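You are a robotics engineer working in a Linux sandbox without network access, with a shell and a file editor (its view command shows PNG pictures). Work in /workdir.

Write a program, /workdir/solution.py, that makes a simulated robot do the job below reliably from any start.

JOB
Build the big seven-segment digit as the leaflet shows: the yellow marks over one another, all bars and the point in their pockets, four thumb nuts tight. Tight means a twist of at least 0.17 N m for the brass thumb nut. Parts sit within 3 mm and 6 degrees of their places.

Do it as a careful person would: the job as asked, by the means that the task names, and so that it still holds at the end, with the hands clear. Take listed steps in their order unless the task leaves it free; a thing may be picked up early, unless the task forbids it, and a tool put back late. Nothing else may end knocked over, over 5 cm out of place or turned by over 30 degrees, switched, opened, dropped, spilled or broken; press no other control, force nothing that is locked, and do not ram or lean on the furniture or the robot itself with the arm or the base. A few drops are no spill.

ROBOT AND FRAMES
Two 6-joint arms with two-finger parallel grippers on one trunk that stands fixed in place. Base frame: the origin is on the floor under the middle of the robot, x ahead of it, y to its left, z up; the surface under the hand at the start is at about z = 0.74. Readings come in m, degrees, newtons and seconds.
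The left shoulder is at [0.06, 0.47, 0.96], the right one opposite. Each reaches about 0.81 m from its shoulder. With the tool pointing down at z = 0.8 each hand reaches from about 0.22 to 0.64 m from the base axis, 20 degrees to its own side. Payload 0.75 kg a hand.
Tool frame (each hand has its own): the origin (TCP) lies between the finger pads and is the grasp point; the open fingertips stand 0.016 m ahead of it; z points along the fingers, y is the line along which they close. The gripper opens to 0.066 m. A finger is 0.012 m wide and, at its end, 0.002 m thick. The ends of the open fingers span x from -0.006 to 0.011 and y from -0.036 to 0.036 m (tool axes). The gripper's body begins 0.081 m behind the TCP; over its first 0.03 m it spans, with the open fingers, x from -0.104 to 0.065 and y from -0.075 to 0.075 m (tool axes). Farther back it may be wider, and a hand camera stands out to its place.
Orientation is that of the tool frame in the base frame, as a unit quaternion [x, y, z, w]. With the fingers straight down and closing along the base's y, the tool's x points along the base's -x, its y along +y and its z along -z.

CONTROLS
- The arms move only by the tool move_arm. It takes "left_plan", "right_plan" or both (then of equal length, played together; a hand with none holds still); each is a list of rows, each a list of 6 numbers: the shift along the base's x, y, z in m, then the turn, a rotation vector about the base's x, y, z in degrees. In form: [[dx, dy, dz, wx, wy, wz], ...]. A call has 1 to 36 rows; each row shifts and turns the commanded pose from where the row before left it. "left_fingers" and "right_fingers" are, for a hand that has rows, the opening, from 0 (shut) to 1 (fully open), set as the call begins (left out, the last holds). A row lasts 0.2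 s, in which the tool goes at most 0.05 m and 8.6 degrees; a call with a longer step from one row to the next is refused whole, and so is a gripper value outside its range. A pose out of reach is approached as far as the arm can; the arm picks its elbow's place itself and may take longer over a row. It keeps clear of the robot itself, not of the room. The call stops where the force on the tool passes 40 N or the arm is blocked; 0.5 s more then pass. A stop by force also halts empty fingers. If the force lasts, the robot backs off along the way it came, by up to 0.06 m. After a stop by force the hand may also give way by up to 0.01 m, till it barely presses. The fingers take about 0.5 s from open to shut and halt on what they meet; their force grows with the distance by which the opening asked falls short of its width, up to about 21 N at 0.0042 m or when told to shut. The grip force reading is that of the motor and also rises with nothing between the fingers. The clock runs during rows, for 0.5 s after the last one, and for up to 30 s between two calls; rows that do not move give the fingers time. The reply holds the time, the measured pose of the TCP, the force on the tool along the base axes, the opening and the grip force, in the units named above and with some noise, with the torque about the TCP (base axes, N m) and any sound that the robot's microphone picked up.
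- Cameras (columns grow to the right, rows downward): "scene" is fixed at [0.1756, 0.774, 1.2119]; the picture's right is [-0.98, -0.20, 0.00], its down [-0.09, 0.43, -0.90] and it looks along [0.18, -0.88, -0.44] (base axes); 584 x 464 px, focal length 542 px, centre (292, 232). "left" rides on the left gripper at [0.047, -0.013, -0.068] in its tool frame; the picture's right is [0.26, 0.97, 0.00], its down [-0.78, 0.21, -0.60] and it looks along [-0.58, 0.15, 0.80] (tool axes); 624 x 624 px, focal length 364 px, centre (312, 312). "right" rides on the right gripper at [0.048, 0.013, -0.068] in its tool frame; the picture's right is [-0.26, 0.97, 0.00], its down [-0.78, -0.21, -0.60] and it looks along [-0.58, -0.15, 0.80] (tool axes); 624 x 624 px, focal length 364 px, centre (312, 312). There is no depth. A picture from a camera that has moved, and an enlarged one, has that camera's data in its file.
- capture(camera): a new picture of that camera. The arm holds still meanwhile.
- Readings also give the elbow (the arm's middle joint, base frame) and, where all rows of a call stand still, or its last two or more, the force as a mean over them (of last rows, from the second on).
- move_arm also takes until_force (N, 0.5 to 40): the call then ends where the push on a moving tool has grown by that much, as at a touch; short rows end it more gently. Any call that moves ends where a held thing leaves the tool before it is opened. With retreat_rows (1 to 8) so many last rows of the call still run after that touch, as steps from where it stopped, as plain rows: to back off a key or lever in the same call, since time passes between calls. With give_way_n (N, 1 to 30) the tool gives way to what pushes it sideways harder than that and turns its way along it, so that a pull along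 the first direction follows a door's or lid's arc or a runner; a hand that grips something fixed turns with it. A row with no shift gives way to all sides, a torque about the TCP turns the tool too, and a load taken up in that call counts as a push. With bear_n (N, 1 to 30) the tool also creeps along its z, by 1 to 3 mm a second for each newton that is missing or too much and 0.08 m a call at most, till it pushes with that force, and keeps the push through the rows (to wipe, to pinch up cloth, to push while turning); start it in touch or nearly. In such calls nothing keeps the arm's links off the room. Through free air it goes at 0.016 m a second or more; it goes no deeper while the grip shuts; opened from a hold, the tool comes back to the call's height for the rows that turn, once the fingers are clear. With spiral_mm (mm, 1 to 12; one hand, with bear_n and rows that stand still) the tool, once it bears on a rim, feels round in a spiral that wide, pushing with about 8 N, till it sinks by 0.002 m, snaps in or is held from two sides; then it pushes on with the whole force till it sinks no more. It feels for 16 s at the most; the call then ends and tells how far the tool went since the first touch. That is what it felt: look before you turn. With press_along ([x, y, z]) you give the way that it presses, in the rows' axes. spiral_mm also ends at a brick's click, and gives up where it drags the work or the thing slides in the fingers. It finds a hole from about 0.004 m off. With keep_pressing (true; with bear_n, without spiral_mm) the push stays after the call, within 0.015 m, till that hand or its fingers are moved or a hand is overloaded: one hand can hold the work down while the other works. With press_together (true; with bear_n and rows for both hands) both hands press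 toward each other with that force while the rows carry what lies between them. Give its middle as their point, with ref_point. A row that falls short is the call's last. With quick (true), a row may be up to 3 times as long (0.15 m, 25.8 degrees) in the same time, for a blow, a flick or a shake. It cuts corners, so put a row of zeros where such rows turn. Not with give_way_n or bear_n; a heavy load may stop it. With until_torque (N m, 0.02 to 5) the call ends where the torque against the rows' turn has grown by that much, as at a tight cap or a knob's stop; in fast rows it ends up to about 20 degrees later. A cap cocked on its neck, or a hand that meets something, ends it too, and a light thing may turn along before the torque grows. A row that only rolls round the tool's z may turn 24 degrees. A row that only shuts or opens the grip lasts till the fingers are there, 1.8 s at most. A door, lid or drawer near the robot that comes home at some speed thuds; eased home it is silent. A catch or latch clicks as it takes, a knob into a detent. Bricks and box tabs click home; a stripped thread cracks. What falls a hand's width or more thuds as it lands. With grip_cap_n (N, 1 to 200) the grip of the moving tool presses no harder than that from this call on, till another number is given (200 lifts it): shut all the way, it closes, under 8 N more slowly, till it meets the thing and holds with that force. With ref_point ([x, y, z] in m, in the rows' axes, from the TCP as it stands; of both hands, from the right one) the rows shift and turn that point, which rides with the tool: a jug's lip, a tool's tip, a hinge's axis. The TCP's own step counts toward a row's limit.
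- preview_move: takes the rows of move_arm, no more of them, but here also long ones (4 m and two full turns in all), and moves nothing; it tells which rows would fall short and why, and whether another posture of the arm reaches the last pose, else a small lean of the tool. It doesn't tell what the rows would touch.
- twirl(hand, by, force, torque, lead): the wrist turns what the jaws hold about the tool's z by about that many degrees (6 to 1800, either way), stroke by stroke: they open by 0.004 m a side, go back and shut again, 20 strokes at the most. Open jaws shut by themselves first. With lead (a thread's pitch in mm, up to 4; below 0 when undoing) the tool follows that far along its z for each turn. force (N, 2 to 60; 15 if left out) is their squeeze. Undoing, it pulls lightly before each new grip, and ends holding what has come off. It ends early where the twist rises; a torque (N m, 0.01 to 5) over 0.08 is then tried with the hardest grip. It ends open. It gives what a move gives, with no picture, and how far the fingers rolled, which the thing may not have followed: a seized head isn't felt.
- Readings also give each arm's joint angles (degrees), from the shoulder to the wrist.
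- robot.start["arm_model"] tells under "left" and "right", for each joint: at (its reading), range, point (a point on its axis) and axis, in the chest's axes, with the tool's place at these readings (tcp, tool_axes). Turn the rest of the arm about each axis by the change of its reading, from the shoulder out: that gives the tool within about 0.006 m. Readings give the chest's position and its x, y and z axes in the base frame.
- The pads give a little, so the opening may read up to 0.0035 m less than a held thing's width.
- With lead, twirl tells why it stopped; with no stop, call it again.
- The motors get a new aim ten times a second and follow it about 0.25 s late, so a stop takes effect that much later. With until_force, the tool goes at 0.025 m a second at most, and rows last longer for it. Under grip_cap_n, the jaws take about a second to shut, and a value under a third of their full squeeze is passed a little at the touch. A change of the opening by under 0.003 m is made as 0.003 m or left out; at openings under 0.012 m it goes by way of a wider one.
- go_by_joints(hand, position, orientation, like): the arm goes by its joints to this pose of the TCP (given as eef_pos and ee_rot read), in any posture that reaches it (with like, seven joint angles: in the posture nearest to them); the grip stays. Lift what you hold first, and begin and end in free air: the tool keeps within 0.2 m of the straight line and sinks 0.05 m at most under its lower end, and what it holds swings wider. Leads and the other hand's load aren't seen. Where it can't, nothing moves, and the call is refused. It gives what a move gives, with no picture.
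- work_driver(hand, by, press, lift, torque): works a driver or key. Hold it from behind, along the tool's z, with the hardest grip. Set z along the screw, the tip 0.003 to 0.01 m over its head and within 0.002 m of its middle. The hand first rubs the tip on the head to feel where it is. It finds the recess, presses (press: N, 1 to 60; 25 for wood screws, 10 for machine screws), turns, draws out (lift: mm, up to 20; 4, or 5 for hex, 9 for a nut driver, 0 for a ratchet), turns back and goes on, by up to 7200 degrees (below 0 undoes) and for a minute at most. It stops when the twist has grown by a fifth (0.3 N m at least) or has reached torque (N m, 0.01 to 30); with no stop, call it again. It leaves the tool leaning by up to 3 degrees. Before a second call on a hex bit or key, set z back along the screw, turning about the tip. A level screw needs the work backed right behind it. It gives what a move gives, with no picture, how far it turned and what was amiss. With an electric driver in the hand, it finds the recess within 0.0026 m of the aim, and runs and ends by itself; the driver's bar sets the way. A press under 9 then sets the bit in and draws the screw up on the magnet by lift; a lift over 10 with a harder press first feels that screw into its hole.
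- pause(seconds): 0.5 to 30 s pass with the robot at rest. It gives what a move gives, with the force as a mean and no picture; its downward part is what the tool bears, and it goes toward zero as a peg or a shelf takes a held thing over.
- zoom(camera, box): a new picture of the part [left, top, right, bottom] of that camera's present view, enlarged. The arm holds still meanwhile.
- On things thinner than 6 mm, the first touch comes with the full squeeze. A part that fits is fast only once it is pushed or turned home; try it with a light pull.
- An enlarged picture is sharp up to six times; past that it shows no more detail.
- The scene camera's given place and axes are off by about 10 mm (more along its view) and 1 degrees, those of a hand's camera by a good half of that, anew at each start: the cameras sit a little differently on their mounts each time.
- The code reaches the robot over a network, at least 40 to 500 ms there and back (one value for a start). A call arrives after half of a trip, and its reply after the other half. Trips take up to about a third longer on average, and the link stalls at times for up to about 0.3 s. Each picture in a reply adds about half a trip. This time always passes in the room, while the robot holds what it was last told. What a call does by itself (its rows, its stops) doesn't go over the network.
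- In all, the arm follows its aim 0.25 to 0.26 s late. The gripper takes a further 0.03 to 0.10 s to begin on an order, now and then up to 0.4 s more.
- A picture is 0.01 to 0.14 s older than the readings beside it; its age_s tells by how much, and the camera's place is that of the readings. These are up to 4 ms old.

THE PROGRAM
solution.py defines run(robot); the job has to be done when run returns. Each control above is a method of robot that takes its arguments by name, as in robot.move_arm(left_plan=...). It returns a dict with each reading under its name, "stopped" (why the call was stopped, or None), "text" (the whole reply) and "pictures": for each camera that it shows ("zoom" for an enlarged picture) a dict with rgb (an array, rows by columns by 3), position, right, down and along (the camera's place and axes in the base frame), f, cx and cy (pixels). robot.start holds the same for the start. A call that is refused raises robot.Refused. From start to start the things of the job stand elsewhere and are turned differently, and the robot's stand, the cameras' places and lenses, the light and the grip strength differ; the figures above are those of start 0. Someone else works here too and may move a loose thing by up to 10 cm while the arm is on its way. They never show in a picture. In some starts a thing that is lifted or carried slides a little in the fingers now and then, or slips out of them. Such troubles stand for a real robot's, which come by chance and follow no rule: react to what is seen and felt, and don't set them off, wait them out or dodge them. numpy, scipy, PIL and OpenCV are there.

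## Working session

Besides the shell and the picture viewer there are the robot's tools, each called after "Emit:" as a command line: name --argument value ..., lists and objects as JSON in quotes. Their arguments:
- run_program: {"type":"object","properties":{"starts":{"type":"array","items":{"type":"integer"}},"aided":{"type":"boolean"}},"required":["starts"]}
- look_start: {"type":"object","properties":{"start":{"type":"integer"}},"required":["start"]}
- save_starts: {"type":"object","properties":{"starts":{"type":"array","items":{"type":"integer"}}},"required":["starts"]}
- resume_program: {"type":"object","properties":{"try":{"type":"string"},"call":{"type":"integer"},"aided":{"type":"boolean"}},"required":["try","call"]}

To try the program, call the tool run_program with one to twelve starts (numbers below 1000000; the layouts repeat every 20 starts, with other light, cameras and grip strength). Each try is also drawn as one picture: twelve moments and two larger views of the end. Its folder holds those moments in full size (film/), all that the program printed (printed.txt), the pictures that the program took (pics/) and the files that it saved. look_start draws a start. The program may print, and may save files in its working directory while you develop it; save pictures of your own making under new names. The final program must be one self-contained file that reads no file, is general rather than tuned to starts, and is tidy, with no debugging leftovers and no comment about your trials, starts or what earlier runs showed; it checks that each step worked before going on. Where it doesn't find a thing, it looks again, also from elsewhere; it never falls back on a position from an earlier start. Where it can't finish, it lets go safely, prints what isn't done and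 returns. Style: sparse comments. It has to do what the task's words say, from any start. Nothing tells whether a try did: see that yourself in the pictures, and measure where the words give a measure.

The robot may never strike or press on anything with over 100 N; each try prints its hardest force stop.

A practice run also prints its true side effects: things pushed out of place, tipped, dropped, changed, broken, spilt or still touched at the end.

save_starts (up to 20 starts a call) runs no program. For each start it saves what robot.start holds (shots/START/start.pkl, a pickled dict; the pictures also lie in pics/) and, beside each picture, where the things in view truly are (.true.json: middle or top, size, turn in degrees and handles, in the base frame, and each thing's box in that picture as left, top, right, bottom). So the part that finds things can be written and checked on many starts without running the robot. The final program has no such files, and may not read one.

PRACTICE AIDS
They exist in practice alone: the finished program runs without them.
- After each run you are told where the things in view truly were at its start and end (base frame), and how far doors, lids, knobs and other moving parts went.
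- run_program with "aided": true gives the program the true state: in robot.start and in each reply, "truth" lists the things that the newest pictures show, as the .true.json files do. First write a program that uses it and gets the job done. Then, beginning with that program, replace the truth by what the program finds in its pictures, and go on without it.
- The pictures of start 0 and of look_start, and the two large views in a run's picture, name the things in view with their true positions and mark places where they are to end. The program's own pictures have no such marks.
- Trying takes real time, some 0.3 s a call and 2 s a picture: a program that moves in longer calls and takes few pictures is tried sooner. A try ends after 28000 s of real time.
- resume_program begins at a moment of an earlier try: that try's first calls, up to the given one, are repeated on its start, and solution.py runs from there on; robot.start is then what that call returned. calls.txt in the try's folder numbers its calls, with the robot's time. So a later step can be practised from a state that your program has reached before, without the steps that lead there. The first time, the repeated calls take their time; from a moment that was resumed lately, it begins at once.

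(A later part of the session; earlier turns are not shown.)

```bash
cd /workdir && diff -ru src_v6 src | head -500
```

```text
diff -ru src_v6/b_arm.py src/b_arm.py
--- src_v6/b_arm.py	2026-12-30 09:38:38.551276555 +0000
+++ src/b_arm.py	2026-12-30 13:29:48.938253032 +0000
@@ -41,7 +41,7 @@
         self.shoulder = np.array(robot.start['chest position']).round(3) + [0.06, 0.47 * self.sign, 0]
         self.axes = np.array([-self.sign * EZ, EY, EY, -self.sign * EZ, EY, -self.sign * EZ])
         self.offset, self.shift, self.bias = np.zeros(6), np.zeros(3), np.zeros(6)
-        self.synced, self.shut = False, False
+        self.shut = False
         self.take(robot.start)
         self.command = self.q - self.sag(self.q)
         self.aim = self.forward(self.command)
@@ -111,13 +111,11 @@
     def synchronise(self):
         """Sets the commanded pose outright, so that it is known exactly."""
         pose = self.forward(self.command)
-        try:
+        with contextlib.suppress(self.robot.Refused):
             self.take(self.robot.go_by_joints(
                 hand=self.side, position=pose[:3, 3].tolist(), orientation=Rotation.from_matrix(pose[:3, :3]).as_quat().tolist(),
                 like=np.insert(np.degrees(self.command), 2, 0).tolist()))
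-            self.aim, self.synced = pose, True
-        except self.robot.Refused:
-            pass
+            self.aim = pose
 
     def row_to(self, pose):
         """The next row, in the robot's own resolution, so that rounding does not add up."""
@@ -138,7 +136,7 @@
                 stopped = refusal
             note(side=self.side, q=self.q, c=self.command, sag=self.sag(self.q))  #dbg
             if stopped or np.abs(self.q - self.command).max() > np.radians(9):
-                self.command, self.synced = self.q - self.sag(self.q), False
+                self.command = self.q - self.sag(self.q)
                 self.aim = self.forward(self.command)
                 raise Trouble(f'the {self.side} arm stopped ({stopped or "it fell short"})')
 
diff -ru src_v6/d_outline.py src/d_outline.py
--- src_v6/d_outline.py	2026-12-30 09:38:38.551390806 +0000
+++ src/d_outline.py	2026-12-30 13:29:30.187598201 +0000
@@ -21,15 +21,21 @@
     return [hull_planes(hull) for hull in finger_hulls(opening)]
 
 
-class Outline:
+class Body:
+    """Convex solids taken together."""
+
+    def __init__(self, solids):
+        self.planes, self.firsts = np.concatenate(solids), np.cumsum([0] + [len(solid) for solid in solids[:-1]])
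+
+    def distance(self, points):
+        return np.maximum.reduceat(points @ self.planes[:, :3].T + self.planes[:, 3], self.firsts, axis=1).min()
+
+
+class Outline(Body):
     """The room that a hand and its load take up, in the tool's frame, with a margin around each piece."""
 
     def __init__(self, opening, load=()):
         hulls = [*finger_hulls(opening), *HOUSING, *load]
         margins = np.array([0, 0, 3, 3] + [5] * len(HOUSING) + [0] * len(load)) * MM
-        solids = [hull_planes(hull) - (0, 0, 0, margin) for hull, margin in zip(hulls, margins)]
-        self.planes, self.firsts = np.concatenate(solids), np.cumsum([0] + [len(solid) for solid in solids[:-1]])
+        super().__init__([hull_planes(hull) - (0, 0, 0, margin) for hull, margin in zip(hulls, margins)])
         self.corners, self.margins = np.concatenate(hulls), np.repeat(margins, [len(hull) for hull in hulls])
-
-    def distance(self, points):
-        return np.maximum.reduceat(points @ self.planes[:, :3].T + self.planes[:, 3], self.firsts, axis=1).min()
diff -ru src_v6/e_world.py src/e_world.py
--- src_v6/e_world.py	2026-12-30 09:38:38.551430526 +0000
+++ src/e_world.py	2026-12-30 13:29:30.188375772 +0000
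@@ -28,7 +28,7 @@
     """Where the things lie, as last seen. A thing with a seat is built in, and moves with the base."""
 
     def __init__(self):
-        self.things, self.failures, self.set_downs = [], [], 0
+        self.things, self.failures, self.blocked, self.set_downs = [], [], [], 0
 
     def all(self, *shapes):
         return [thing for thing in self.things if thing.shape in shapes]
diff -ru src_v6/i_hand.py src/i_hand.py
--- src_v6/i_hand.py	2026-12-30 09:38:38.551357826 +0000
+++ src/i_hand.py	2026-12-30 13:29:48.938637952 +0000
@@ -87,8 +87,6 @@
         if not self.parked:
             self.travel(self.solve(frame((0.25, 0.45 * self.sign, 1.0), pointing(0))))
             self.parked = True
-        if not self.synced:
-            self.synchronise()
 
     def lift(self, height):
         """Goes straight up, as far as the arm reaches."""
@@ -128,6 +126,8 @@
         """Lowers the tool's point `at` along the goal's vertical, to this height over it; False if it is held up."""
         push = 0.0
         for step in range(45):
+            if step == 12 and not touching:
+                self.synchronise()
             error = self.error(goal, at)
             above, aside = -error[2] - height, norm(error[:2]) + levers[2] * abs(error[5]) / 2
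             note(err=error.copy(), lag=push, phase='touch' if touching else 'sink')  #dbg
diff -ru src_v6/j_plan.py src/j_plan.py
--- src_v6/j_plan.py	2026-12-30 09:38:38.551458176 +0000
+++ src/j_plan.py	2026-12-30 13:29:30.190175265 +0000
@@ -7,7 +7,7 @@
 GRIPS = {
     SPACER: [((0, 0, 10), AROUND, 15, 0)],
     NUT: [((0, 0, 9.5), AROUND, 24.1, 0)],
-    POINT: [((0, 0, 16.5), AROUND, 14, 0)],
+    POINT: [((0, 0, 16.5), AROUND, 14, 0), ((0, 0, 9), AROUND, 14, 5), ((0, 0, 2), AROUND, 10, 8)],
     BAR: [((0, 0, 16.5), (90, 270), 14, 0), ((9, 0, 16.5), (90, 270), 14, 1), ((-9, 0, 16.5), (90, 270), 14, 1),
           ((0, 0, 16), (0, 180), 52, 5)],
     BOARD: [((CHIP_X, 0, 9), (0, 180), 14, 0), ((CHIP_X, 0, 9), (90, 270), 26, 5)],
@@ -43,15 +43,20 @@
 class Crowding:
     """Tells how hemmed in the hand is at a pose, opened from a width; infinite where it would touch something."""
 
-    def __init__(self, world, *but):
-        self.gauge = functools.lru_cache(None)(lambda width: world.gauge(Outline(min(width + 0.011, FULL_OPENING)), *but))
-        self.known = {}
+    def __init__(self, world, thing, carried):
+        self.gauge = functools.lru_cache(None)(lambda opening: world.gauge(Outline(opening), thing if carried else None))
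+        self.others, self.blocked, self.known = Body(world.solids(thing)), world.blocked, {}
+
+    def measure(self, pose, opening):
+        above, tips = moved(pose, EZ * 2.5 * MM), np.concatenate([hull[:4] for hull in finger_hulls(opening)[:2]])
+        room = self.gauge(opening)(above) if self.others.distance(apply(above, tips)) > 0.5 * MM else 0
+        failed = sum(norm(gap(pose, other) * np.repeat([1, 0.02], 3)) < 0.008 for other in self.blocked)
+        return ramp(room, 5 * MM, 2.5 * MM) + 20 * ramp(room, 2.5 * MM, 0) + 12 * failed if room > 0.5 * MM else np.inf
 
     def __call__(self, pose, width):
         key = (pose.round(4) + 0.0).tobytes(), width
-            room = self.gauge(width)(moved(pose, EZ * 2.5 * MM))
-            self.known[key] = ramp(room, 5 * MM, 2.5 * MM) + 20 * ramp(room, 2.5 * MM, 0) if room > 0.5 * MM else np.inf
+            self.known[key] = self.measure(pose, min(width + 0.011, FULL_OPENING))
 
 
@@ -73,7 +78,7 @@
         goal, grasp = np.nonzero(np.isfinite(total))
         options.append(np.c_[total[goal, grasp], np.full(len(goal), number), usable[grasp], goal])
     options = np.concatenate(options)
-    at_start, at_goal, best = Crowding(world), Crowding(world, thing), None
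+    at_start, at_goal, best = Crowding(world, thing, False), Crowding(world, thing, True), None
     for cost, *indices in options[np.argsort(options[:, 0])[:30000]]:
         if (best and cost >= best.cost) or len(at_start.known) + len(at_goal.known) > 900:
             break
@@ -88,7 +93,7 @@
 def effort(hands, world, thing, starts, goals, surcharges, rise):
     """For each start, the least strain of carrying a thing on to a goal; a bar's first two goals are in its pocket."""
     poses, widths, extras = grasps(thing.shape)
-    least, tools, crowding = np.full(len(starts), np.inf), goals[:, None] @ poses, Crowding(world, thing)
+    least, tools, crowding = np.full(len(starts), np.inf), goals[:, None] @ poses, Crowding(world, thing, True)
     for hand in hands:
         costs = strain(hand, tools, rise) + surcharges[:, None]
         for goal, grasp in np.argwhere(np.isfinite(costs[:2])) if thing.shape is BAR else ():
diff -ru src_v6/l_carry.py src/l_carry.py
--- src_v6/l_carry.py	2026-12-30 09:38:38.551494196 +0000
+++ src/l_carry.py	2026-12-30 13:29:30.192499479 +0000
@@ -29,6 +29,7 @@
         hand, shape = self.use(plan.hand), thing.shape
         hand.open_wide()
         hand.travel(hand.solve(moved(thing.pose @ plan.grasp, EZ * HOVER)))
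+        hand.synchronise()
         picture = hand.snap(thing.middle, shape.radius + 0.015)
         others = self.world.solids(thing)
         fit = Fit(shape, [picture], thing.pose, (2, 2, 1, 1, 1, 2), FINE, others)
@@ -42,6 +43,7 @@
         hand.sink(goal, FINGERTIP, 0.0, 1.2 * MM)
         print('err', E6(hand.error(goal, FINGERTIP)), end=' ')  #dbg
         if hand.height(goal, FINGERTIP) > 3.5 * MM:
+            self.world.blocked.append(goal)
             raise Trouble('the fingers met something above the ' + shape.name)
         hand.fingers(0)
         print(f'w{hand.width * 1e3:.1f}/{hand.squeeze:.0f}')  #dbg
@@ -68,10 +70,11 @@
             guess = moved(pivot @ frame(rotation=turn(EY, swing)) @ inv(pivot) @ tool @ hand.grip, -EZ * slide * MM)
             return Fit(thing.shape, [picture], guess, (1, 0.5, 1, 1, 1.2, 1), FINE, others, tool[:3, :3])
         fit = attempt(0, 0)
-        for doubtful, swings in ((0.75, (-12, -6, 0, 6, 12)), (0.6, (-40, -30, -20, 20, 30, 40))):
+        for doubtful, swings in ((0.63 if thing.shape is POINT else 0.75, (-12, -6, 0, 6, 12)), (0.6, (-40, -30, -20, 20, 30, 40))):
             if fit.support < doubtful:
-                other = max((attempt(slide, swing) for slide in (-4, 0, 3, 6) for swing in swings), key=lambda fit: fit.support)
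-                fit = other if other.support > max(fit.support + 0.15, 0.6) else fit
+                rivals = [attempt(slide, swing) for slide in (-4, 0, 3, 6) for swing in swings]
+                fit = max((rival for rival in rivals if rival.support > max(fit.support + 0.15, 0.6) and rival.matches > fit.matches),
+                          key=lambda rival: rival.support, default=fit)
         print(f'  grip s{fit.support:.2f} n{fit.matches:.0f}', E6(gap(inv(tool) @ fit.pose, hand.grip)), end=' ')  #dbg
         hand.grip, thing.pose = inv(tool) @ fit.pose, fit.pose
         return picture
@@ -122,10 +125,14 @@
         print('in', E6(hand.error(goal, at)), end='')  #dbg
         if rims and thing.shape is SPACER:
             return hand.height(goal, at) < 0.02
+        in_the_open = hand.grip
         self.check_grip(hand)
         error = hand.error(*self.aim(hand, seat))
         print('off', E6(error), end=' ')  #dbg
-        return -error[2] < 3.2 * MM and norm(error[:2]) < 3.5 * MM and norm(error[3:5]) < np.radians(1.5 if large else 9)
+        down = -error[2] < 3.2 * MM and norm(error[:2]) < 3.5 * MM and norm(error[3:5]) < np.radians(1.5 if large else 9)
+        if not (down or large):
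+            hand.grip = in_the_open  # A half hidden part is easily misjudged; it is measured again once it is lifted.
+        return down
 
     def release(self, hand, rise):
         hand.held.pose = hand.pose @ hand.grip
diff -ru src_v6/m_nuts.py src/m_nuts.py
--- src_v6/m_nuts.py	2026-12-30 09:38:38.551510466 +0000
+++ src/m_nuts.py	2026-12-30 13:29:30.193642970 +0000
@@ -102,6 +102,7 @@
         print('\nstrokes', hand.side, strokes.pitch, round(strokes.first - strokes.last), round(strokes.finish - strokes.last), f'c{len(LOG) + BASECALL[0]}', (self.world.base[:2, 3] * 1e3).round(1), round(yaw_of(self.world.base), 1))  #dbg
         hand.fingers(STROKE_OPENING)
         hand.travel(hand.solve(turning_poses(low + EZ * 0.035, strokes.pitch, [strokes.finish])[0]))
+        hand.synchronise()
         picture = hand.snap()
         self.check_base(picture)
         if self.sight_nut(nut, picture) < 0.5:
diff -ru src_v6/n_job.py src/n_job.py
--- src_v6/n_job.py	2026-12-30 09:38:38.551525936 +0000
+++ src/n_job.py	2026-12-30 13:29:48.939228143 +0000
@@ -176,8 +176,7 @@
                 hand.fingers(hand.width + 0.012)
         with contextlib.suppress(Trouble):
             hand.lift(TRAY + 0.11 - apply(hand.pose, FINGERTIP)[2])
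-        if not hand.synced:
-            hand.synchronise()
+        hand.synchronise()
 
     def recover(self, place):
         for hand in self.hands:
```

```bash
cd /workdir && cat src/a_base.py src/b_arm.py src/e_world.py src/i_hand.py
```

```text
"""Builds the big seven-segment digit with two soft arms, guided by the hand cameras."""
import contextlib
import functools
import itertools
import math

import cv2
import numpy as np
from scipy.linalg import block_diag
from scipy.spatial import ConvexHull
from scipy.spatial.transform import Rotation

MM = 0.001
EX, EY, EZ = np.eye(3)


def unit(v):
    v = np.asarray(v, float)
    return v / np.maximum(np.linalg.norm(v, axis=-1, keepdims=True), 1e-12)


def norm(v):
    return float(np.linalg.norm(v))


def rot(vector):
    return cv2.Rodrigues(np.asarray(vector, float))[0]


def turn(axis, degrees):
    return rot(unit(axis) * np.radians(degrees))


def spin(axis, radians):
    """Rotations about the x, y or z axis (0, 1, 2) for a whole array of angles."""
    first, second = (axis + 1) % 3, (axis + 2) % 3
    result = np.zeros(np.shape(radians) + (3, 3))
    result[..., axis, axis] = 1
    result[..., first, first] = result[..., second, second] = np.cos(radians)
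    result[..., second, first], result[..., first, second] = np.sin(radians), -np.sin(radians)
    return result


def rotvec(matrix):
    return Rotation.from_matrix(matrix[:3, :3]).as_rotvec()


def frame(position=(0, 0, 0), rotation=None):
    pose = np.eye(4)
    pose[:3, 3] = position
    if rotation is not None:
        pose[:3, :3] = rotation
    return pose


def inv(pose):
    return frame(-pose[:3, :3].T @ pose[:3, 3], pose[:3, :3].T)


def apply(pose, points):
    return np.asarray(points, float) @ pose[:3, :3].T + pose[:3, 3]


def moved(poses, shift):
    return frame(shift) @ poses


def nudged(pose, step):
    """The pose shifted by step[:3] and turned about its own origin by step[3:], in the outer axes."""
    return frame(pose[:3, 3] + step[:3], rot(step[3:]) @ pose[:3, :3])


def gap(goal, pose):
    return np.r_[goal[:3, 3] - pose[:3, 3], rotvec(goal[:3, :3] @ pose[:3, :3].T)]


def angle(a, b):
    return float(np.degrees(np.arccos(np.clip(unit(a) @ unit(b), -1, 1))))


def yaw_of(pose):
    return float(np.degrees(np.arctan2(pose[1, 0], pose[0, 0])))


def tilt_of(pose):
    return angle(pose[:3, 2], EZ)


def aligning(a, b):
    """The smallest rotation that takes direction a to direction b."""
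    axis = np.cross(a, b)
    return turn(axis, angle(a, b)) if norm(axis) > 1e-9 else np.eye(3)


def E6(e): return str((e * np.repeat([1e3, 57.3], 3)).round(1).tolist()).replace(', ', ' ')  #dbg
class Trouble(Exception):
    """A step did not work out; the work is looked at again before going on."""


DOWN = np.diag([-1.0, 1.0, -1.0])
LINKS = np.array([[0, 0, 0], [0.05955, 0, 0.3], [0, 0, 0.3], [0, 0, 0], [0, 0, 0], [0, 0, 0.1998]])
LOWEST = np.radians([-170, -100, 26, -170, 15, -170])
HIGHEST = np.radians([170, 66, 170, 170, 122, 170])
PLAY = np.radians([0.27, 0.64, 0.36, 0, 0, 0.42])
FLICK = np.radians([0, 0, 0, 0, 0, 1.3])
SOFTNESS = np.radians([0, 0.15, 0.135, 0.7, 0.35, 0])
WEIGHTS = np.array([7.8, 8.8, 7.8])
FULL_OPENING = 0.066


def pointing(yaw, pitch=0.0, roll=0.0):
    """A tool orientation; a positive pitch leans the fingertips toward the camera's side."""
    return turn(EZ, yaw) @ DOWN @ turn(EY, pitch) @ turn(EX, roll)


def read_pose(reply, side):
    return frame(reply[side + '_eef_pos'], Rotation.from_quat(reply[side + '_ee_rot']).as_matrix())


def camera_pose(picture):
    left, _, right = np.linalg.svd(np.array([picture['right'], picture['down'], picture['along']]).T)
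    return frame(picture['position'], left @ right)


def steps(start, end, pace=1.0):
    """Joint positions on the way to the end, close enough to be rows."""
    swing = np.abs(end - start)
    count = math.ceil(max(swing.sum() / 0.14, swing[:3].sum() / 0.06, 1e-6) / pace)
    return list(np.linspace(start, end, count + 1)[1:])


class Arm:
    """One arm. Poses are true ones: the joints' readings plus their calibrated offsets."""

    def __init__(self, robot, side):
        self.robot, self.side = robot, side
        self.sign = 1 if side == 'left' else -1
        self.shoulder = np.array(robot.start['chest position']).round(3) + [0.06, 0.47 * self.sign, 0]
        self.axes = np.array([-self.sign * EZ, EY, EY, -self.sign * EZ, EY, -self.sign * EZ])
        self.offset, self.shift, self.bias = np.zeros(6), np.zeros(3), np.zeros(6)
        self.shut = False
        self.take(robot.start)
        self.command = self.q - self.sag(self.q)
        self.aim = self.forward(self.command)
        self.nominal_mount = inv(self.forward(self.q)) @ camera_pose(robot.start['pictures'][side])
        self.mount = self.nominal_mount

    def chain(self, q):
        point, rotation, points, axes = self.shoulder, np.eye(3), [], []
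        for axis, link, amount in zip(self.axes, LINKS, q):
            points.append(point)
            axes.append(rotation @ axis)
            rotation = rotation @ rot(axis * amount)
            point = point + rotation @ link
        return frame(point, rotation), np.array(points), np.array(axes)

    def forward(self, q):
        return self.chain(q)[0]

    def jacobian(self, q, at=np.zeros(3)):
        pose, points, axes = self.chain(q)
        return np.c_[np.cross(axes, apply(pose, at) - points), axes].T

    def solve(self, poses):
        """The joint readings that put the tool at each pose; not numbers where it is out of reach."""
        x, y, z = np.moveaxis(poses[..., :3, 3] - LINKS[5, 2] * poses[..., :3, 2] - self.shoulder - self.shift, -1, 0)
        upper, fore, skew = norm(LINKS[1]), LINKS[2, 2], math.atan2(LINKS[1, 0], LINKS[1, 2])
        cosine = np.clip((x * x + y * y + z * z - upper ** 2 - fore ** 2) / (2 * upper * fore), -1, 1)
        bend, heading = np.arccos(cosine), np.arctan2(y, x)
        lean = np.arctan2(np.hypot(x, y), z) - np.arctan2(fore * np.sin(bend), upper + fore * cosine)
        wrist = np.swapaxes(spin(2, heading) @ spin(1, lean + bend), -1, -2) @ poses[..., :3, :3]
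        q = np.stack([-self.sign * heading, lean - skew, bend + skew,
                      -self.sign * np.arctan2(wrist[..., 1, 2], wrist[..., 0, 2]),
                      np.arccos(np.clip(wrist[..., 2, 2], -1, 1)),
                      -self.sign * np.arctan2(wrist[..., 2, 1], -wrist[..., 2, 0])], -1) - self.offset
        return np.where(((q > LOWEST) & (q < HIGHEST)).all(-1, keepdims=True), q, np.nan)

    def pose_at(self, q):
        return moved(self.forward(q + self.offset), self.shift)

    @property
    def pose(self):
        return self.pose_at(self.q)

    def refined(self, q, measured, spread):
        """The joints near q that best explain a measured tool pose."""
        weights = np.r_[np.full(3, 1e4), np.full(3, 1 / spread)]
        system = np.r_[self.jacobian(q) * weights[:, None], np.eye(6) * 2e3]
        wanted = np.r_[gap(measured, self.forward(q)) * weights, np.zeros(6)]
        return q + np.linalg.lstsq(system, wanted, rcond=None)[0]

    def take(self, reply):
        rounded = np.radians(np.delete(reply[self.side + '_joint angles'], 2))
        self.q = self.refined(rounded, read_pose(reply, self.side), 7e-4)
        self.width = reply[self.side + '_gripper_width']
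        self.squeeze = reply[self.side + '_grasp_force']
        self.force = np.array(reply[self.side + '_force'])
        self.torque = np.array(reply[self.side + '_torque'])

    def sag(self, q):
        """How far each joint hangs from its command."""
        pose, points, axes = self.chain(q)
        centres = [(points[1] + points[2]) / 2, (points[2] + points[4]) / 2, apply(pose, -0.11 * EZ)]
        torques = [sum(weight * np.cross(EZ, centre - points[joint]) @ axes[joint]
                       for weight, centre, last in zip(WEIGHTS, centres, (1, 3, 5)) if joint <= last) for joint in range(6)]
        return SOFTNESS * torques + self.bias

    def synchronise(self):
        """Sets the commanded pose outright, so that it is known exactly."""
        pose = self.forward(self.command)
        with contextlib.suppress(self.robot.Refused):
            self.take(self.robot.go_by_joints(
                hand=self.side, position=pose[:3, 3].tolist(), orientation=Rotation.from_matrix(pose[:3, :3]).as_quat().tolist(),
                like=np.insert(np.degrees(self.command), 2, 0).tolist()))
            self.aim = pose

    def row_to(self, pose):
        """The next row, in the robot's own resolution, so that rounding does not add up."""
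        step = gap(pose, self.aim)
        row = np.r_[step[:3].round(4), np.degrees(step[3:]).round(2)]
        self.aim = nudged(self.aim, np.r_[row[:3], np.radians(row[3:])])
        return row

    def send(self, commands, **options):
        """Plays joint commands as rows."""
        for first in range(0, len(commands), 36):
            plan = np.array([self.row_to(self.forward(q)) for q in commands[first:first + 36]])
            try:
                reply = self.robot.move_arm(**{self.side + '_plan': plan.tolist()}, **options)
                self.take(reply)
                self.command, stopped = commands[first + len(plan) - 1], reply['stopped']
            except self.robot.Refused as refusal:
                stopped = refusal
            note(side=self.side, q=self.q, c=self.command, sag=self.sag(self.q))  #dbg
            if stopped or np.abs(self.q - self.command).max() > np.radians(9):
                self.command = self.q - self.sag(self.q)
                self.aim = self.forward(self.command)
                raise Trouble(f'the {self.side} arm stopped ({stopped or "it fell short"})')

    def resting_command(self):
        return np.where(PLAY > 0, self.q - self.sag(self.q), self.command)

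    def grip_option(self, opening):
        self.shut = opening == 0
        return {self.side + '_fingers': float(min(opening / FULL_OPENING, 1))}

    def through(self, waypoints, pace=1.0, play=(PLAY, PLAY), opening=None):
        """Goes through these joint positions, with the sag and the joints' play (backward, forward) taken up."""
        if not np.isfinite(waypoints).all():
            raise Trouble('the ' + self.side + ' arm cannot reach that far')
        commands = [self.command] + [self.resting_command()] * 3 * (opening is not None)
        for before, q in zip([self.q, *waypoints], waypoints):
            way = np.clip((q - before) / np.radians(0.1), -1, 1)
            commands += steps(commands[-1], q - self.sag(q) + way * np.where(way < 0, *play), pace)
        self.send(commands[1:] + commands[-1:], **({} if opening is None else self.grip_option(opening)))

    def nudge(self, error, at, levers, push=0.0, care=1.0, touching=False):
        """One step that takes the tool's point `at` through this error.

        Joints that stick land only roughly, so they are held in the middle of their play unless they are needed.
        Small turns are only followed along with a larger one, hence the flick of the last joint.
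        """
        weights = np.r_[1, 1, 0.6, levers]
        jacobian = self.jacobian(self.q + self.offset, at) * weights[:, None]
        scatter = (care * np.radians([0.1, 0.05, 0.13, 0, 0, 0]) * np.linalg.norm(jacobian, axis=0)) ** 2
        best = None
        for turning, shoulder, elbow in itertools.product((0, 1), repeat=3):
            free = np.array([turning, shoulder or push > 0, elbow, 1, 1, 1])
            change = np.linalg.lstsq(np.r_[jacobian * free, np.eye(6) * 0.01], np.r_[error * weights, np.zeros(6)], rcond=None)[0]
            cost = norm(jacobian @ change - error * weights) ** 2 + scatter @ free
            if best is None or cost < best[0]:
                best = cost, change, np.r_[(np.sign(change) * free)[:5], 1]
        _, change, way = best
        if push > 0:
            change[1], way[1] = max(change[1], 0) + push / np.hypot(*(self.pose[:2, 3] - self.shoulder[:2])), 1
        command = self.q + change - self.sag(self.q) + PLAY * way
        self.send(steps(self.command, command - FLICK) + [command])
        if not touching:
            self.bias[3:5] += 0.25 * (self.q - self.command - self.sag(self.q))[3:5]

    def fingers(self, opening):
        """Sets the opening with the arm at rest, and waits till the fingers are there or grip."""
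        rest = self.resting_command()
        for _ in range(4):
            self.send([rest] * 2, **self.grip_option(opening))
            if abs(self.width - min(opening, FULL_OPENING)) < 0.004 or (self.shut and self.squeeze > 12):
                return


TABLE, TRAY = 0.740, 0.749
TRAY_HALF = np.array([135, 380]) * MM
TRAY_RIM = np.array([a + (b - a) * share for a, b in itertools.pairwise(raised(box(-135, 135, -380, 380), 0)[[0, 1, 2, 3, 0]])
                     for share in np.linspace(0, 1, 120)])
RAILS = raised(np.array([(x, y) for x in (-74, -67, 67, 74) for y in range(110, 201, 5)]), 8)
DECK_X, DECK_Z = 0.192, 0.834
DECK_EDGE = np.linspace((DECK_X, -0.6, DECK_Z), (DECK_X, 0.6, DECK_Z), 120)
PLATE_HALF = np.array([107, 62]) * MM


class Thing:
    def __init__(self, shape, pose):
        self.shape, self.pose, self.seat = shape, pose, None
        self.turned, self.enough, self.closing, self.twist, self.tight = 0, np.inf, 0, 0.0, False

    @property
    def middle(self):
        return apply(self.pose, self.shape.middle)

    @property
    def solids(self):
        return [moved_planes(self.pose, planes) for planes in self.shape.solids]


class World:
    """Where the things lie, as last seen. A thing with a seat is built in, and moves with the base."""

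    def __init__(self):
        self.things, self.failures, self.blocked, self.set_downs = [], [], [], 0

    def all(self, *shapes):
        return [thing for thing in self.things if thing.shape in shapes]

    def loose(self, *shapes):
        return [thing for thing in self.all(*shapes) if thing.seat is None]

    @property
    def base(self):
        return self.all(BASE)[0].pose

    @property
    def topmost(self):
        """The last plate that was built in."""
        return max((plate for plate in self.all(*PLATES) if plate.seat is not None), key=lambda plate: plate.seat[2, 3])

    def forget(self, *things):
        self.things = [thing for thing in self.things if thing not in things]

    def failures_near(self, point, radius):
        return sum(norm((spot - point)[:2]) < radius for spot in self.failures)

    def put_base(self, pose):
        for thing in self.things:
            if thing.seat is not None:
                thing.pose = pose @ thing.seat

    def floor(self, points, plates=True):
        """The height of the table, tray or plate under these points."""
        local = apply(inv(self.base), points)
        level = np.where((np.abs(local[..., :2]) < TRAY_HALF).all(-1), TRAY, TABLE)
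        for plate in self.all(*PLATES) if plates else ():
            local = apply(inv(plate.pose), points)
            top = points[..., 2] - (local[..., 2] - plate.shape.top) / max(plate.pose[2, 2], 0.5)
            level = np.where((np.abs(local[..., :2]) < PLATE_HALF).all(-1), np.maximum(level, top), level)
        return level

    def solids(self, *but):
        return [solid for thing in self.things if thing not in but for solid in thing.solids]

    def cloud(self, *but):
        return np.concatenate([apply(thing.pose, thing.shape.cloud) for thing in self.things if thing not in but])

    def gauge(self, outline, *but):
        """A function that tells how much room a hand has at a pose: to things, table, leaflet and the robot's deck."""
        cloud, to_base = np.r_[apply(self.base, np.r_[TRAY_RIM, RAILS]), DECK_EDGE, self.cloud(*but)], inv(self.base)

        def room(pose):
            corners = apply(pose, outline.corners)
            x, y, z = apply(to_base, corners).T
            leaflet = np.max([0.137 + 0.37 * z - 0.93 * x, np.abs(y - 0.09) - 0.26, z - 0.28], axis=0)
            neighbours = np.maximum(0.49 - y, z - 0.07)
            deck = np.maximum(corners[:, 0] - DECK_X, corners[:, 2] - DECK_Z) - 0.005
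            free = np.min([leaflet, neighbours, deck, corners[:, 2] - self.floor(corners, False)], axis=0) - outline.margins
            near = cloud[((cloud > corners.min(0) - 0.03) & (cloud < corners.max(0) + 0.03)).all(1)]
            return min(free.min(), outline.distance(apply(inv(pose), near)) if len(near) else 0.03)
        return room


LEVERS = (0.05, 0.05, 0.02)
FINGER_TINT, BASE_TINT = (0.09, 0.2), (0.03, 0.05)


def valid(q):
    return np.isfinite(q).all(-1)


@functools.lru_cache(None)
def orientations(yaws, pitches, rolls=(0,)):
    return np.array([frame(rotation=pointing(*angles)) for angles in itertools.product(yaws, pitches, rolls)])


class Hand(Arm):
    """An arm with its camera and its load, moving among the things of the world."""

    def __init__(self, robot, side, world):
        super().__init__(robot, side)
        self.world, self.lens = world, robot.start['pictures'][side]
        self.held, self.grip, self.origin, self.parked, self.calibrated = None, None, None, False, False
        self.gains = np.ones(3)
        self.balance(self.placed(self.lens).finger_colour(), FINGER_TINT, 0.8)

    def balance(self, colour, usual, share=1.0):
        """Takes out the camera's colour cast, judged by a surface whose usual tint is known."""
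        warm, dry = share * (np.array(tint(colour)) - usual)
        self.gains = self.gains * np.exp([-warm, 0, dry])

    def placed(self, data, q=None, width=None):
        """The picture with its camera at the place that the calibration gives."""
        q = self.refined(self.q, camera_pose(data) @ inv(self.nominal_mount), 2e-4) if q is None else q
        tool, width = self.pose_at(q), self.width if width is None else width
        fingers = [moved_planes(tool, planes) for planes in finger_solids(round(width, 4))]
        picture = Picture(data, self.gains, tool @ self.mount, fingers)
        picture.q, picture.data, picture.tool, picture.width = q, data, tool, width
        return picture

    def snap(self, middle=None, radius=0.0):
        """A picture; with a middle, an enlarged one of what lies within the radius."""
        whole = self.placed(self.lens, self.q)
        half = 1e3 if middle is None else max(52, radius * whole.focal / max(whole.local(middle)[2], 0.01))
        if half > 0.4 * whole.size.min():
            data = self.robot.capture(camera=self.side)['pictures'][self.side]
        else:
            pixel = np.clip(whole.project(middle), half, whole.size - half)
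            part = np.r_[pixel - half, pixel + half].round().astype(int).tolist()
            data = self.robot.zoom(camera=self.side, box=part)['pictures']['zoom']
        note(side=self.side, q=self.q, width=self.width, things=describe(self.world), held=self.held and (self.held.shape.name, self.grip))  #dbg
        return self.placed(data)

    def outline(self):
        load = []
        if self.held:
            (x0, y0, z0), (x1, y1, z1) = self.held.shape.corners.min(0) / MM, self.held.shape.corners.max(0) / MM
            load = [apply(self.grip, block(x0, x1, y0, y1, z0, z1))]
        return Outline(self.width, load)

    def travel(self, q):
        """Goes to these joint positions on the lowest path that is free."""
        if not valid(q):
            raise Trouble('the ' + self.side + ' arm cannot reach that far')
        room = self.world.gauge(self.outline(), self.held) if self.world.things else lambda pose: 1
        needed = min(0.018, room(self.pose) - 2 * MM, room(self.pose_at(q)) - 2 * MM)
        detours = [[end - np.radians(lift) * np.eye(6)[1] for end in (self.q, q)] for lift in (0, 4, 8, 13, 20)]
        tucked = [np.r_[end[0], np.radians([-8, 98]), end[3:]] for end in (self.q, q)]
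        best = None
        for stops in detours + [[detours[2][0], *tucked, detours[2][1]]]:
            path = [self.q, *stops, q]
            least = min(room(self.pose_at(between)) for a, b in itertools.pairwise(path)
                        for between in np.linspace(a, b, 2 + int(np.abs(b - a) @ (40, 40, 30, 15, 15, 9))))
            if best is None or least > best[0]:
                best = least, [b for a, b in itertools.pairwise(path) if norm(b - a) > 1e-6]
            if least > needed:
                break
        if best[0] < min(needed, 0.004):
            raise Trouble('no free path for the ' + self.side + ' hand')
        self.parked = False
        self.through(best[1], 0.75 if self.held else 1)

    def open_wide(self):
        if self.width < FULL_OPENING - 0.004:
            self.fingers(FULL_OPENING)

    def park(self):
        if not self.parked:
            self.travel(self.solve(frame((0.25, 0.45 * self.sign, 1.0), pointing(0))))
            self.parked = True

    def lift(self, height):
        """Goes straight up, as far as the arm reaches."""
        rises = np.linspace(0, height, 2 + int(max(height, 0) / 0.008))[1:]
        path = list(itertools.takewhile(valid, self.solve(np.array([moved(self.pose, EZ * rise) for rise in rises]))))
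        if path and height > 0:
            self.through(path)

    def viewpoints(self, target, distance, turned):
        """Joint positions from which the camera sees the target past the fingers, and how obliquely."""
        sight = unit([-0.29, 0.075 * self.sign, 0.95])
        poses = moved(turned @ frame(-self.mount[:3, 3] - distance * sight), target)
        q, oblique = self.solve(poses), np.degrees(np.arccos(-turned[:, 2, :3] @ sight))
        keep = valid(q) & (q[:, 2] > 0.55) & (np.abs(q[:, 5]) < 2.7) & (oblique < 44)
        return q[keep], oblique[keep]

    def look(self, target, distance, radius=None, unlike=None):
        """A picture of the target from above, or None; with `unlike`, from another side than that eye's."""
        q, oblique = self.viewpoints(target, distance, orientations(range(-180, 180, 15), range(-40, 41, 10), (-15, 0, 15)))
        cost = np.abs(q - self.q) @ (1, 1, 1, 0.6, 0.6, 0.3) + (oblique / 20) ** 2
        if unlike is not None:
            cost += [8 * ramp(angle((self.pose_at(one) @ self.mount)[:3, 3] - target, unlike - target), 35, 10) for one in q]
        room = self.world.gauge(self.outline(), self.held)
        for one in q[np.argsort(cost)[:60]]:
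            if room(self.pose_at(one)) > 0.015:
                self.travel(one)
                return self.snap() if radius is None else self.snap(target, radius)
        return None

    def error(self, goal, at):
        return gap(goal @ frame(at), self.pose @ frame(at))

    def height(self, goal, at):
        return -self.error(goal, at)[2]

    def sink(self, goal, at, height, tolerance, levers=LEVERS, touching=False):
        """Lowers the tool's point `at` along the goal's vertical, to this height over it; False if it is held up."""
        push = 0.0
        for step in range(45):
            if step == 12 and not touching:
                self.synchronise()
            error = self.error(goal, at)
            above, aside = -error[2] - height, norm(error[:2]) + levers[2] * abs(error[5]) / 2
            note(err=error.copy(), lag=push, phase='touch' if touching else 'sink')  #dbg
            if above < 0.8 * MM and (aside < tolerance + step * 3e-5 or above < -2 * MM):
                return True
            feed = np.clip((0.9 if touching else 0.6) * above, 1.5 * MM, 15 * MM)
            feed *= above > 0.8 * MM and aside < tolerance + 0.2 * above + step * 3e-5
            care = 1 if above < 0.012 else 0.4
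            self.nudge(np.r_[error[:2], -feed, error[3:]], at, levers, push * (feed > 0), care, touching)
            progress = self.error(goal, at)[2] - error[2]
            if feed and progress < 0.5 * feed and (self.force[2] > 6 or push > 3.5 * MM):
                note(err=self.error(goal, at), lag=push, phase='held')  #dbg
                return False
            if feed:
                push = push + MM if progress < 0.5 * feed else max(0.0, push - 0.5 * progress)
        return False

    def settle(self, goal, at, tolerance):
        for _ in range(4):
            error = self.error(goal, at)
            if norm(error[:3] * (1, 1, 0.7)) < tolerance:
                break
            self.nudge(error, at, LEVERS, care=0.5)

    def ease(self, goal, at, rise, levers):
        """Takes the load off what holds it up, and back over the goal."""
        error = self.error(goal, at)
        self.nudge(np.r_[error[:2], rise, error[3:]], at, levers, touching=True)

    def back_off(self, goal, at, height, levers):
        """Raises the load to this height in short steps, so that it stays in line with what guides it."""
        for _ in range(12):
            short = height - self.height(goal, at)
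            if short < 2 * MM:
                break
            self.ease(goal, at, min(short, 7 * MM), levers)

    def pass_rim(self, goal, at, height, spread, levers, attempts):
        """Gets the load past a rim that it may meet at this height, by setting it down at one spot after another."""
        for attempt in attempts:
            aim = moved(goal, turn(EZ, 137.5 * attempt) @ EX * spread * math.sqrt(max(attempt - 1, 0)))
            self.sink(aim, at, height + 2 * MM, 0.7 * MM, levers)
            if self.sink(aim, at, height - 5 * MM, 3 * MM, levers, True) or self.height(aim, at) < height - 2.4 * MM:
                return True
            error = self.error(aim, at)  #dbg
            self.ease(aim, at, 3 * MM, levers)
            print(f'[{(-error[2] - height) * 1e3:.1f} {error[0] * 1e3:.1f},{error[1] * 1e3:.1f}]', end='')  #dbg
        return False
```

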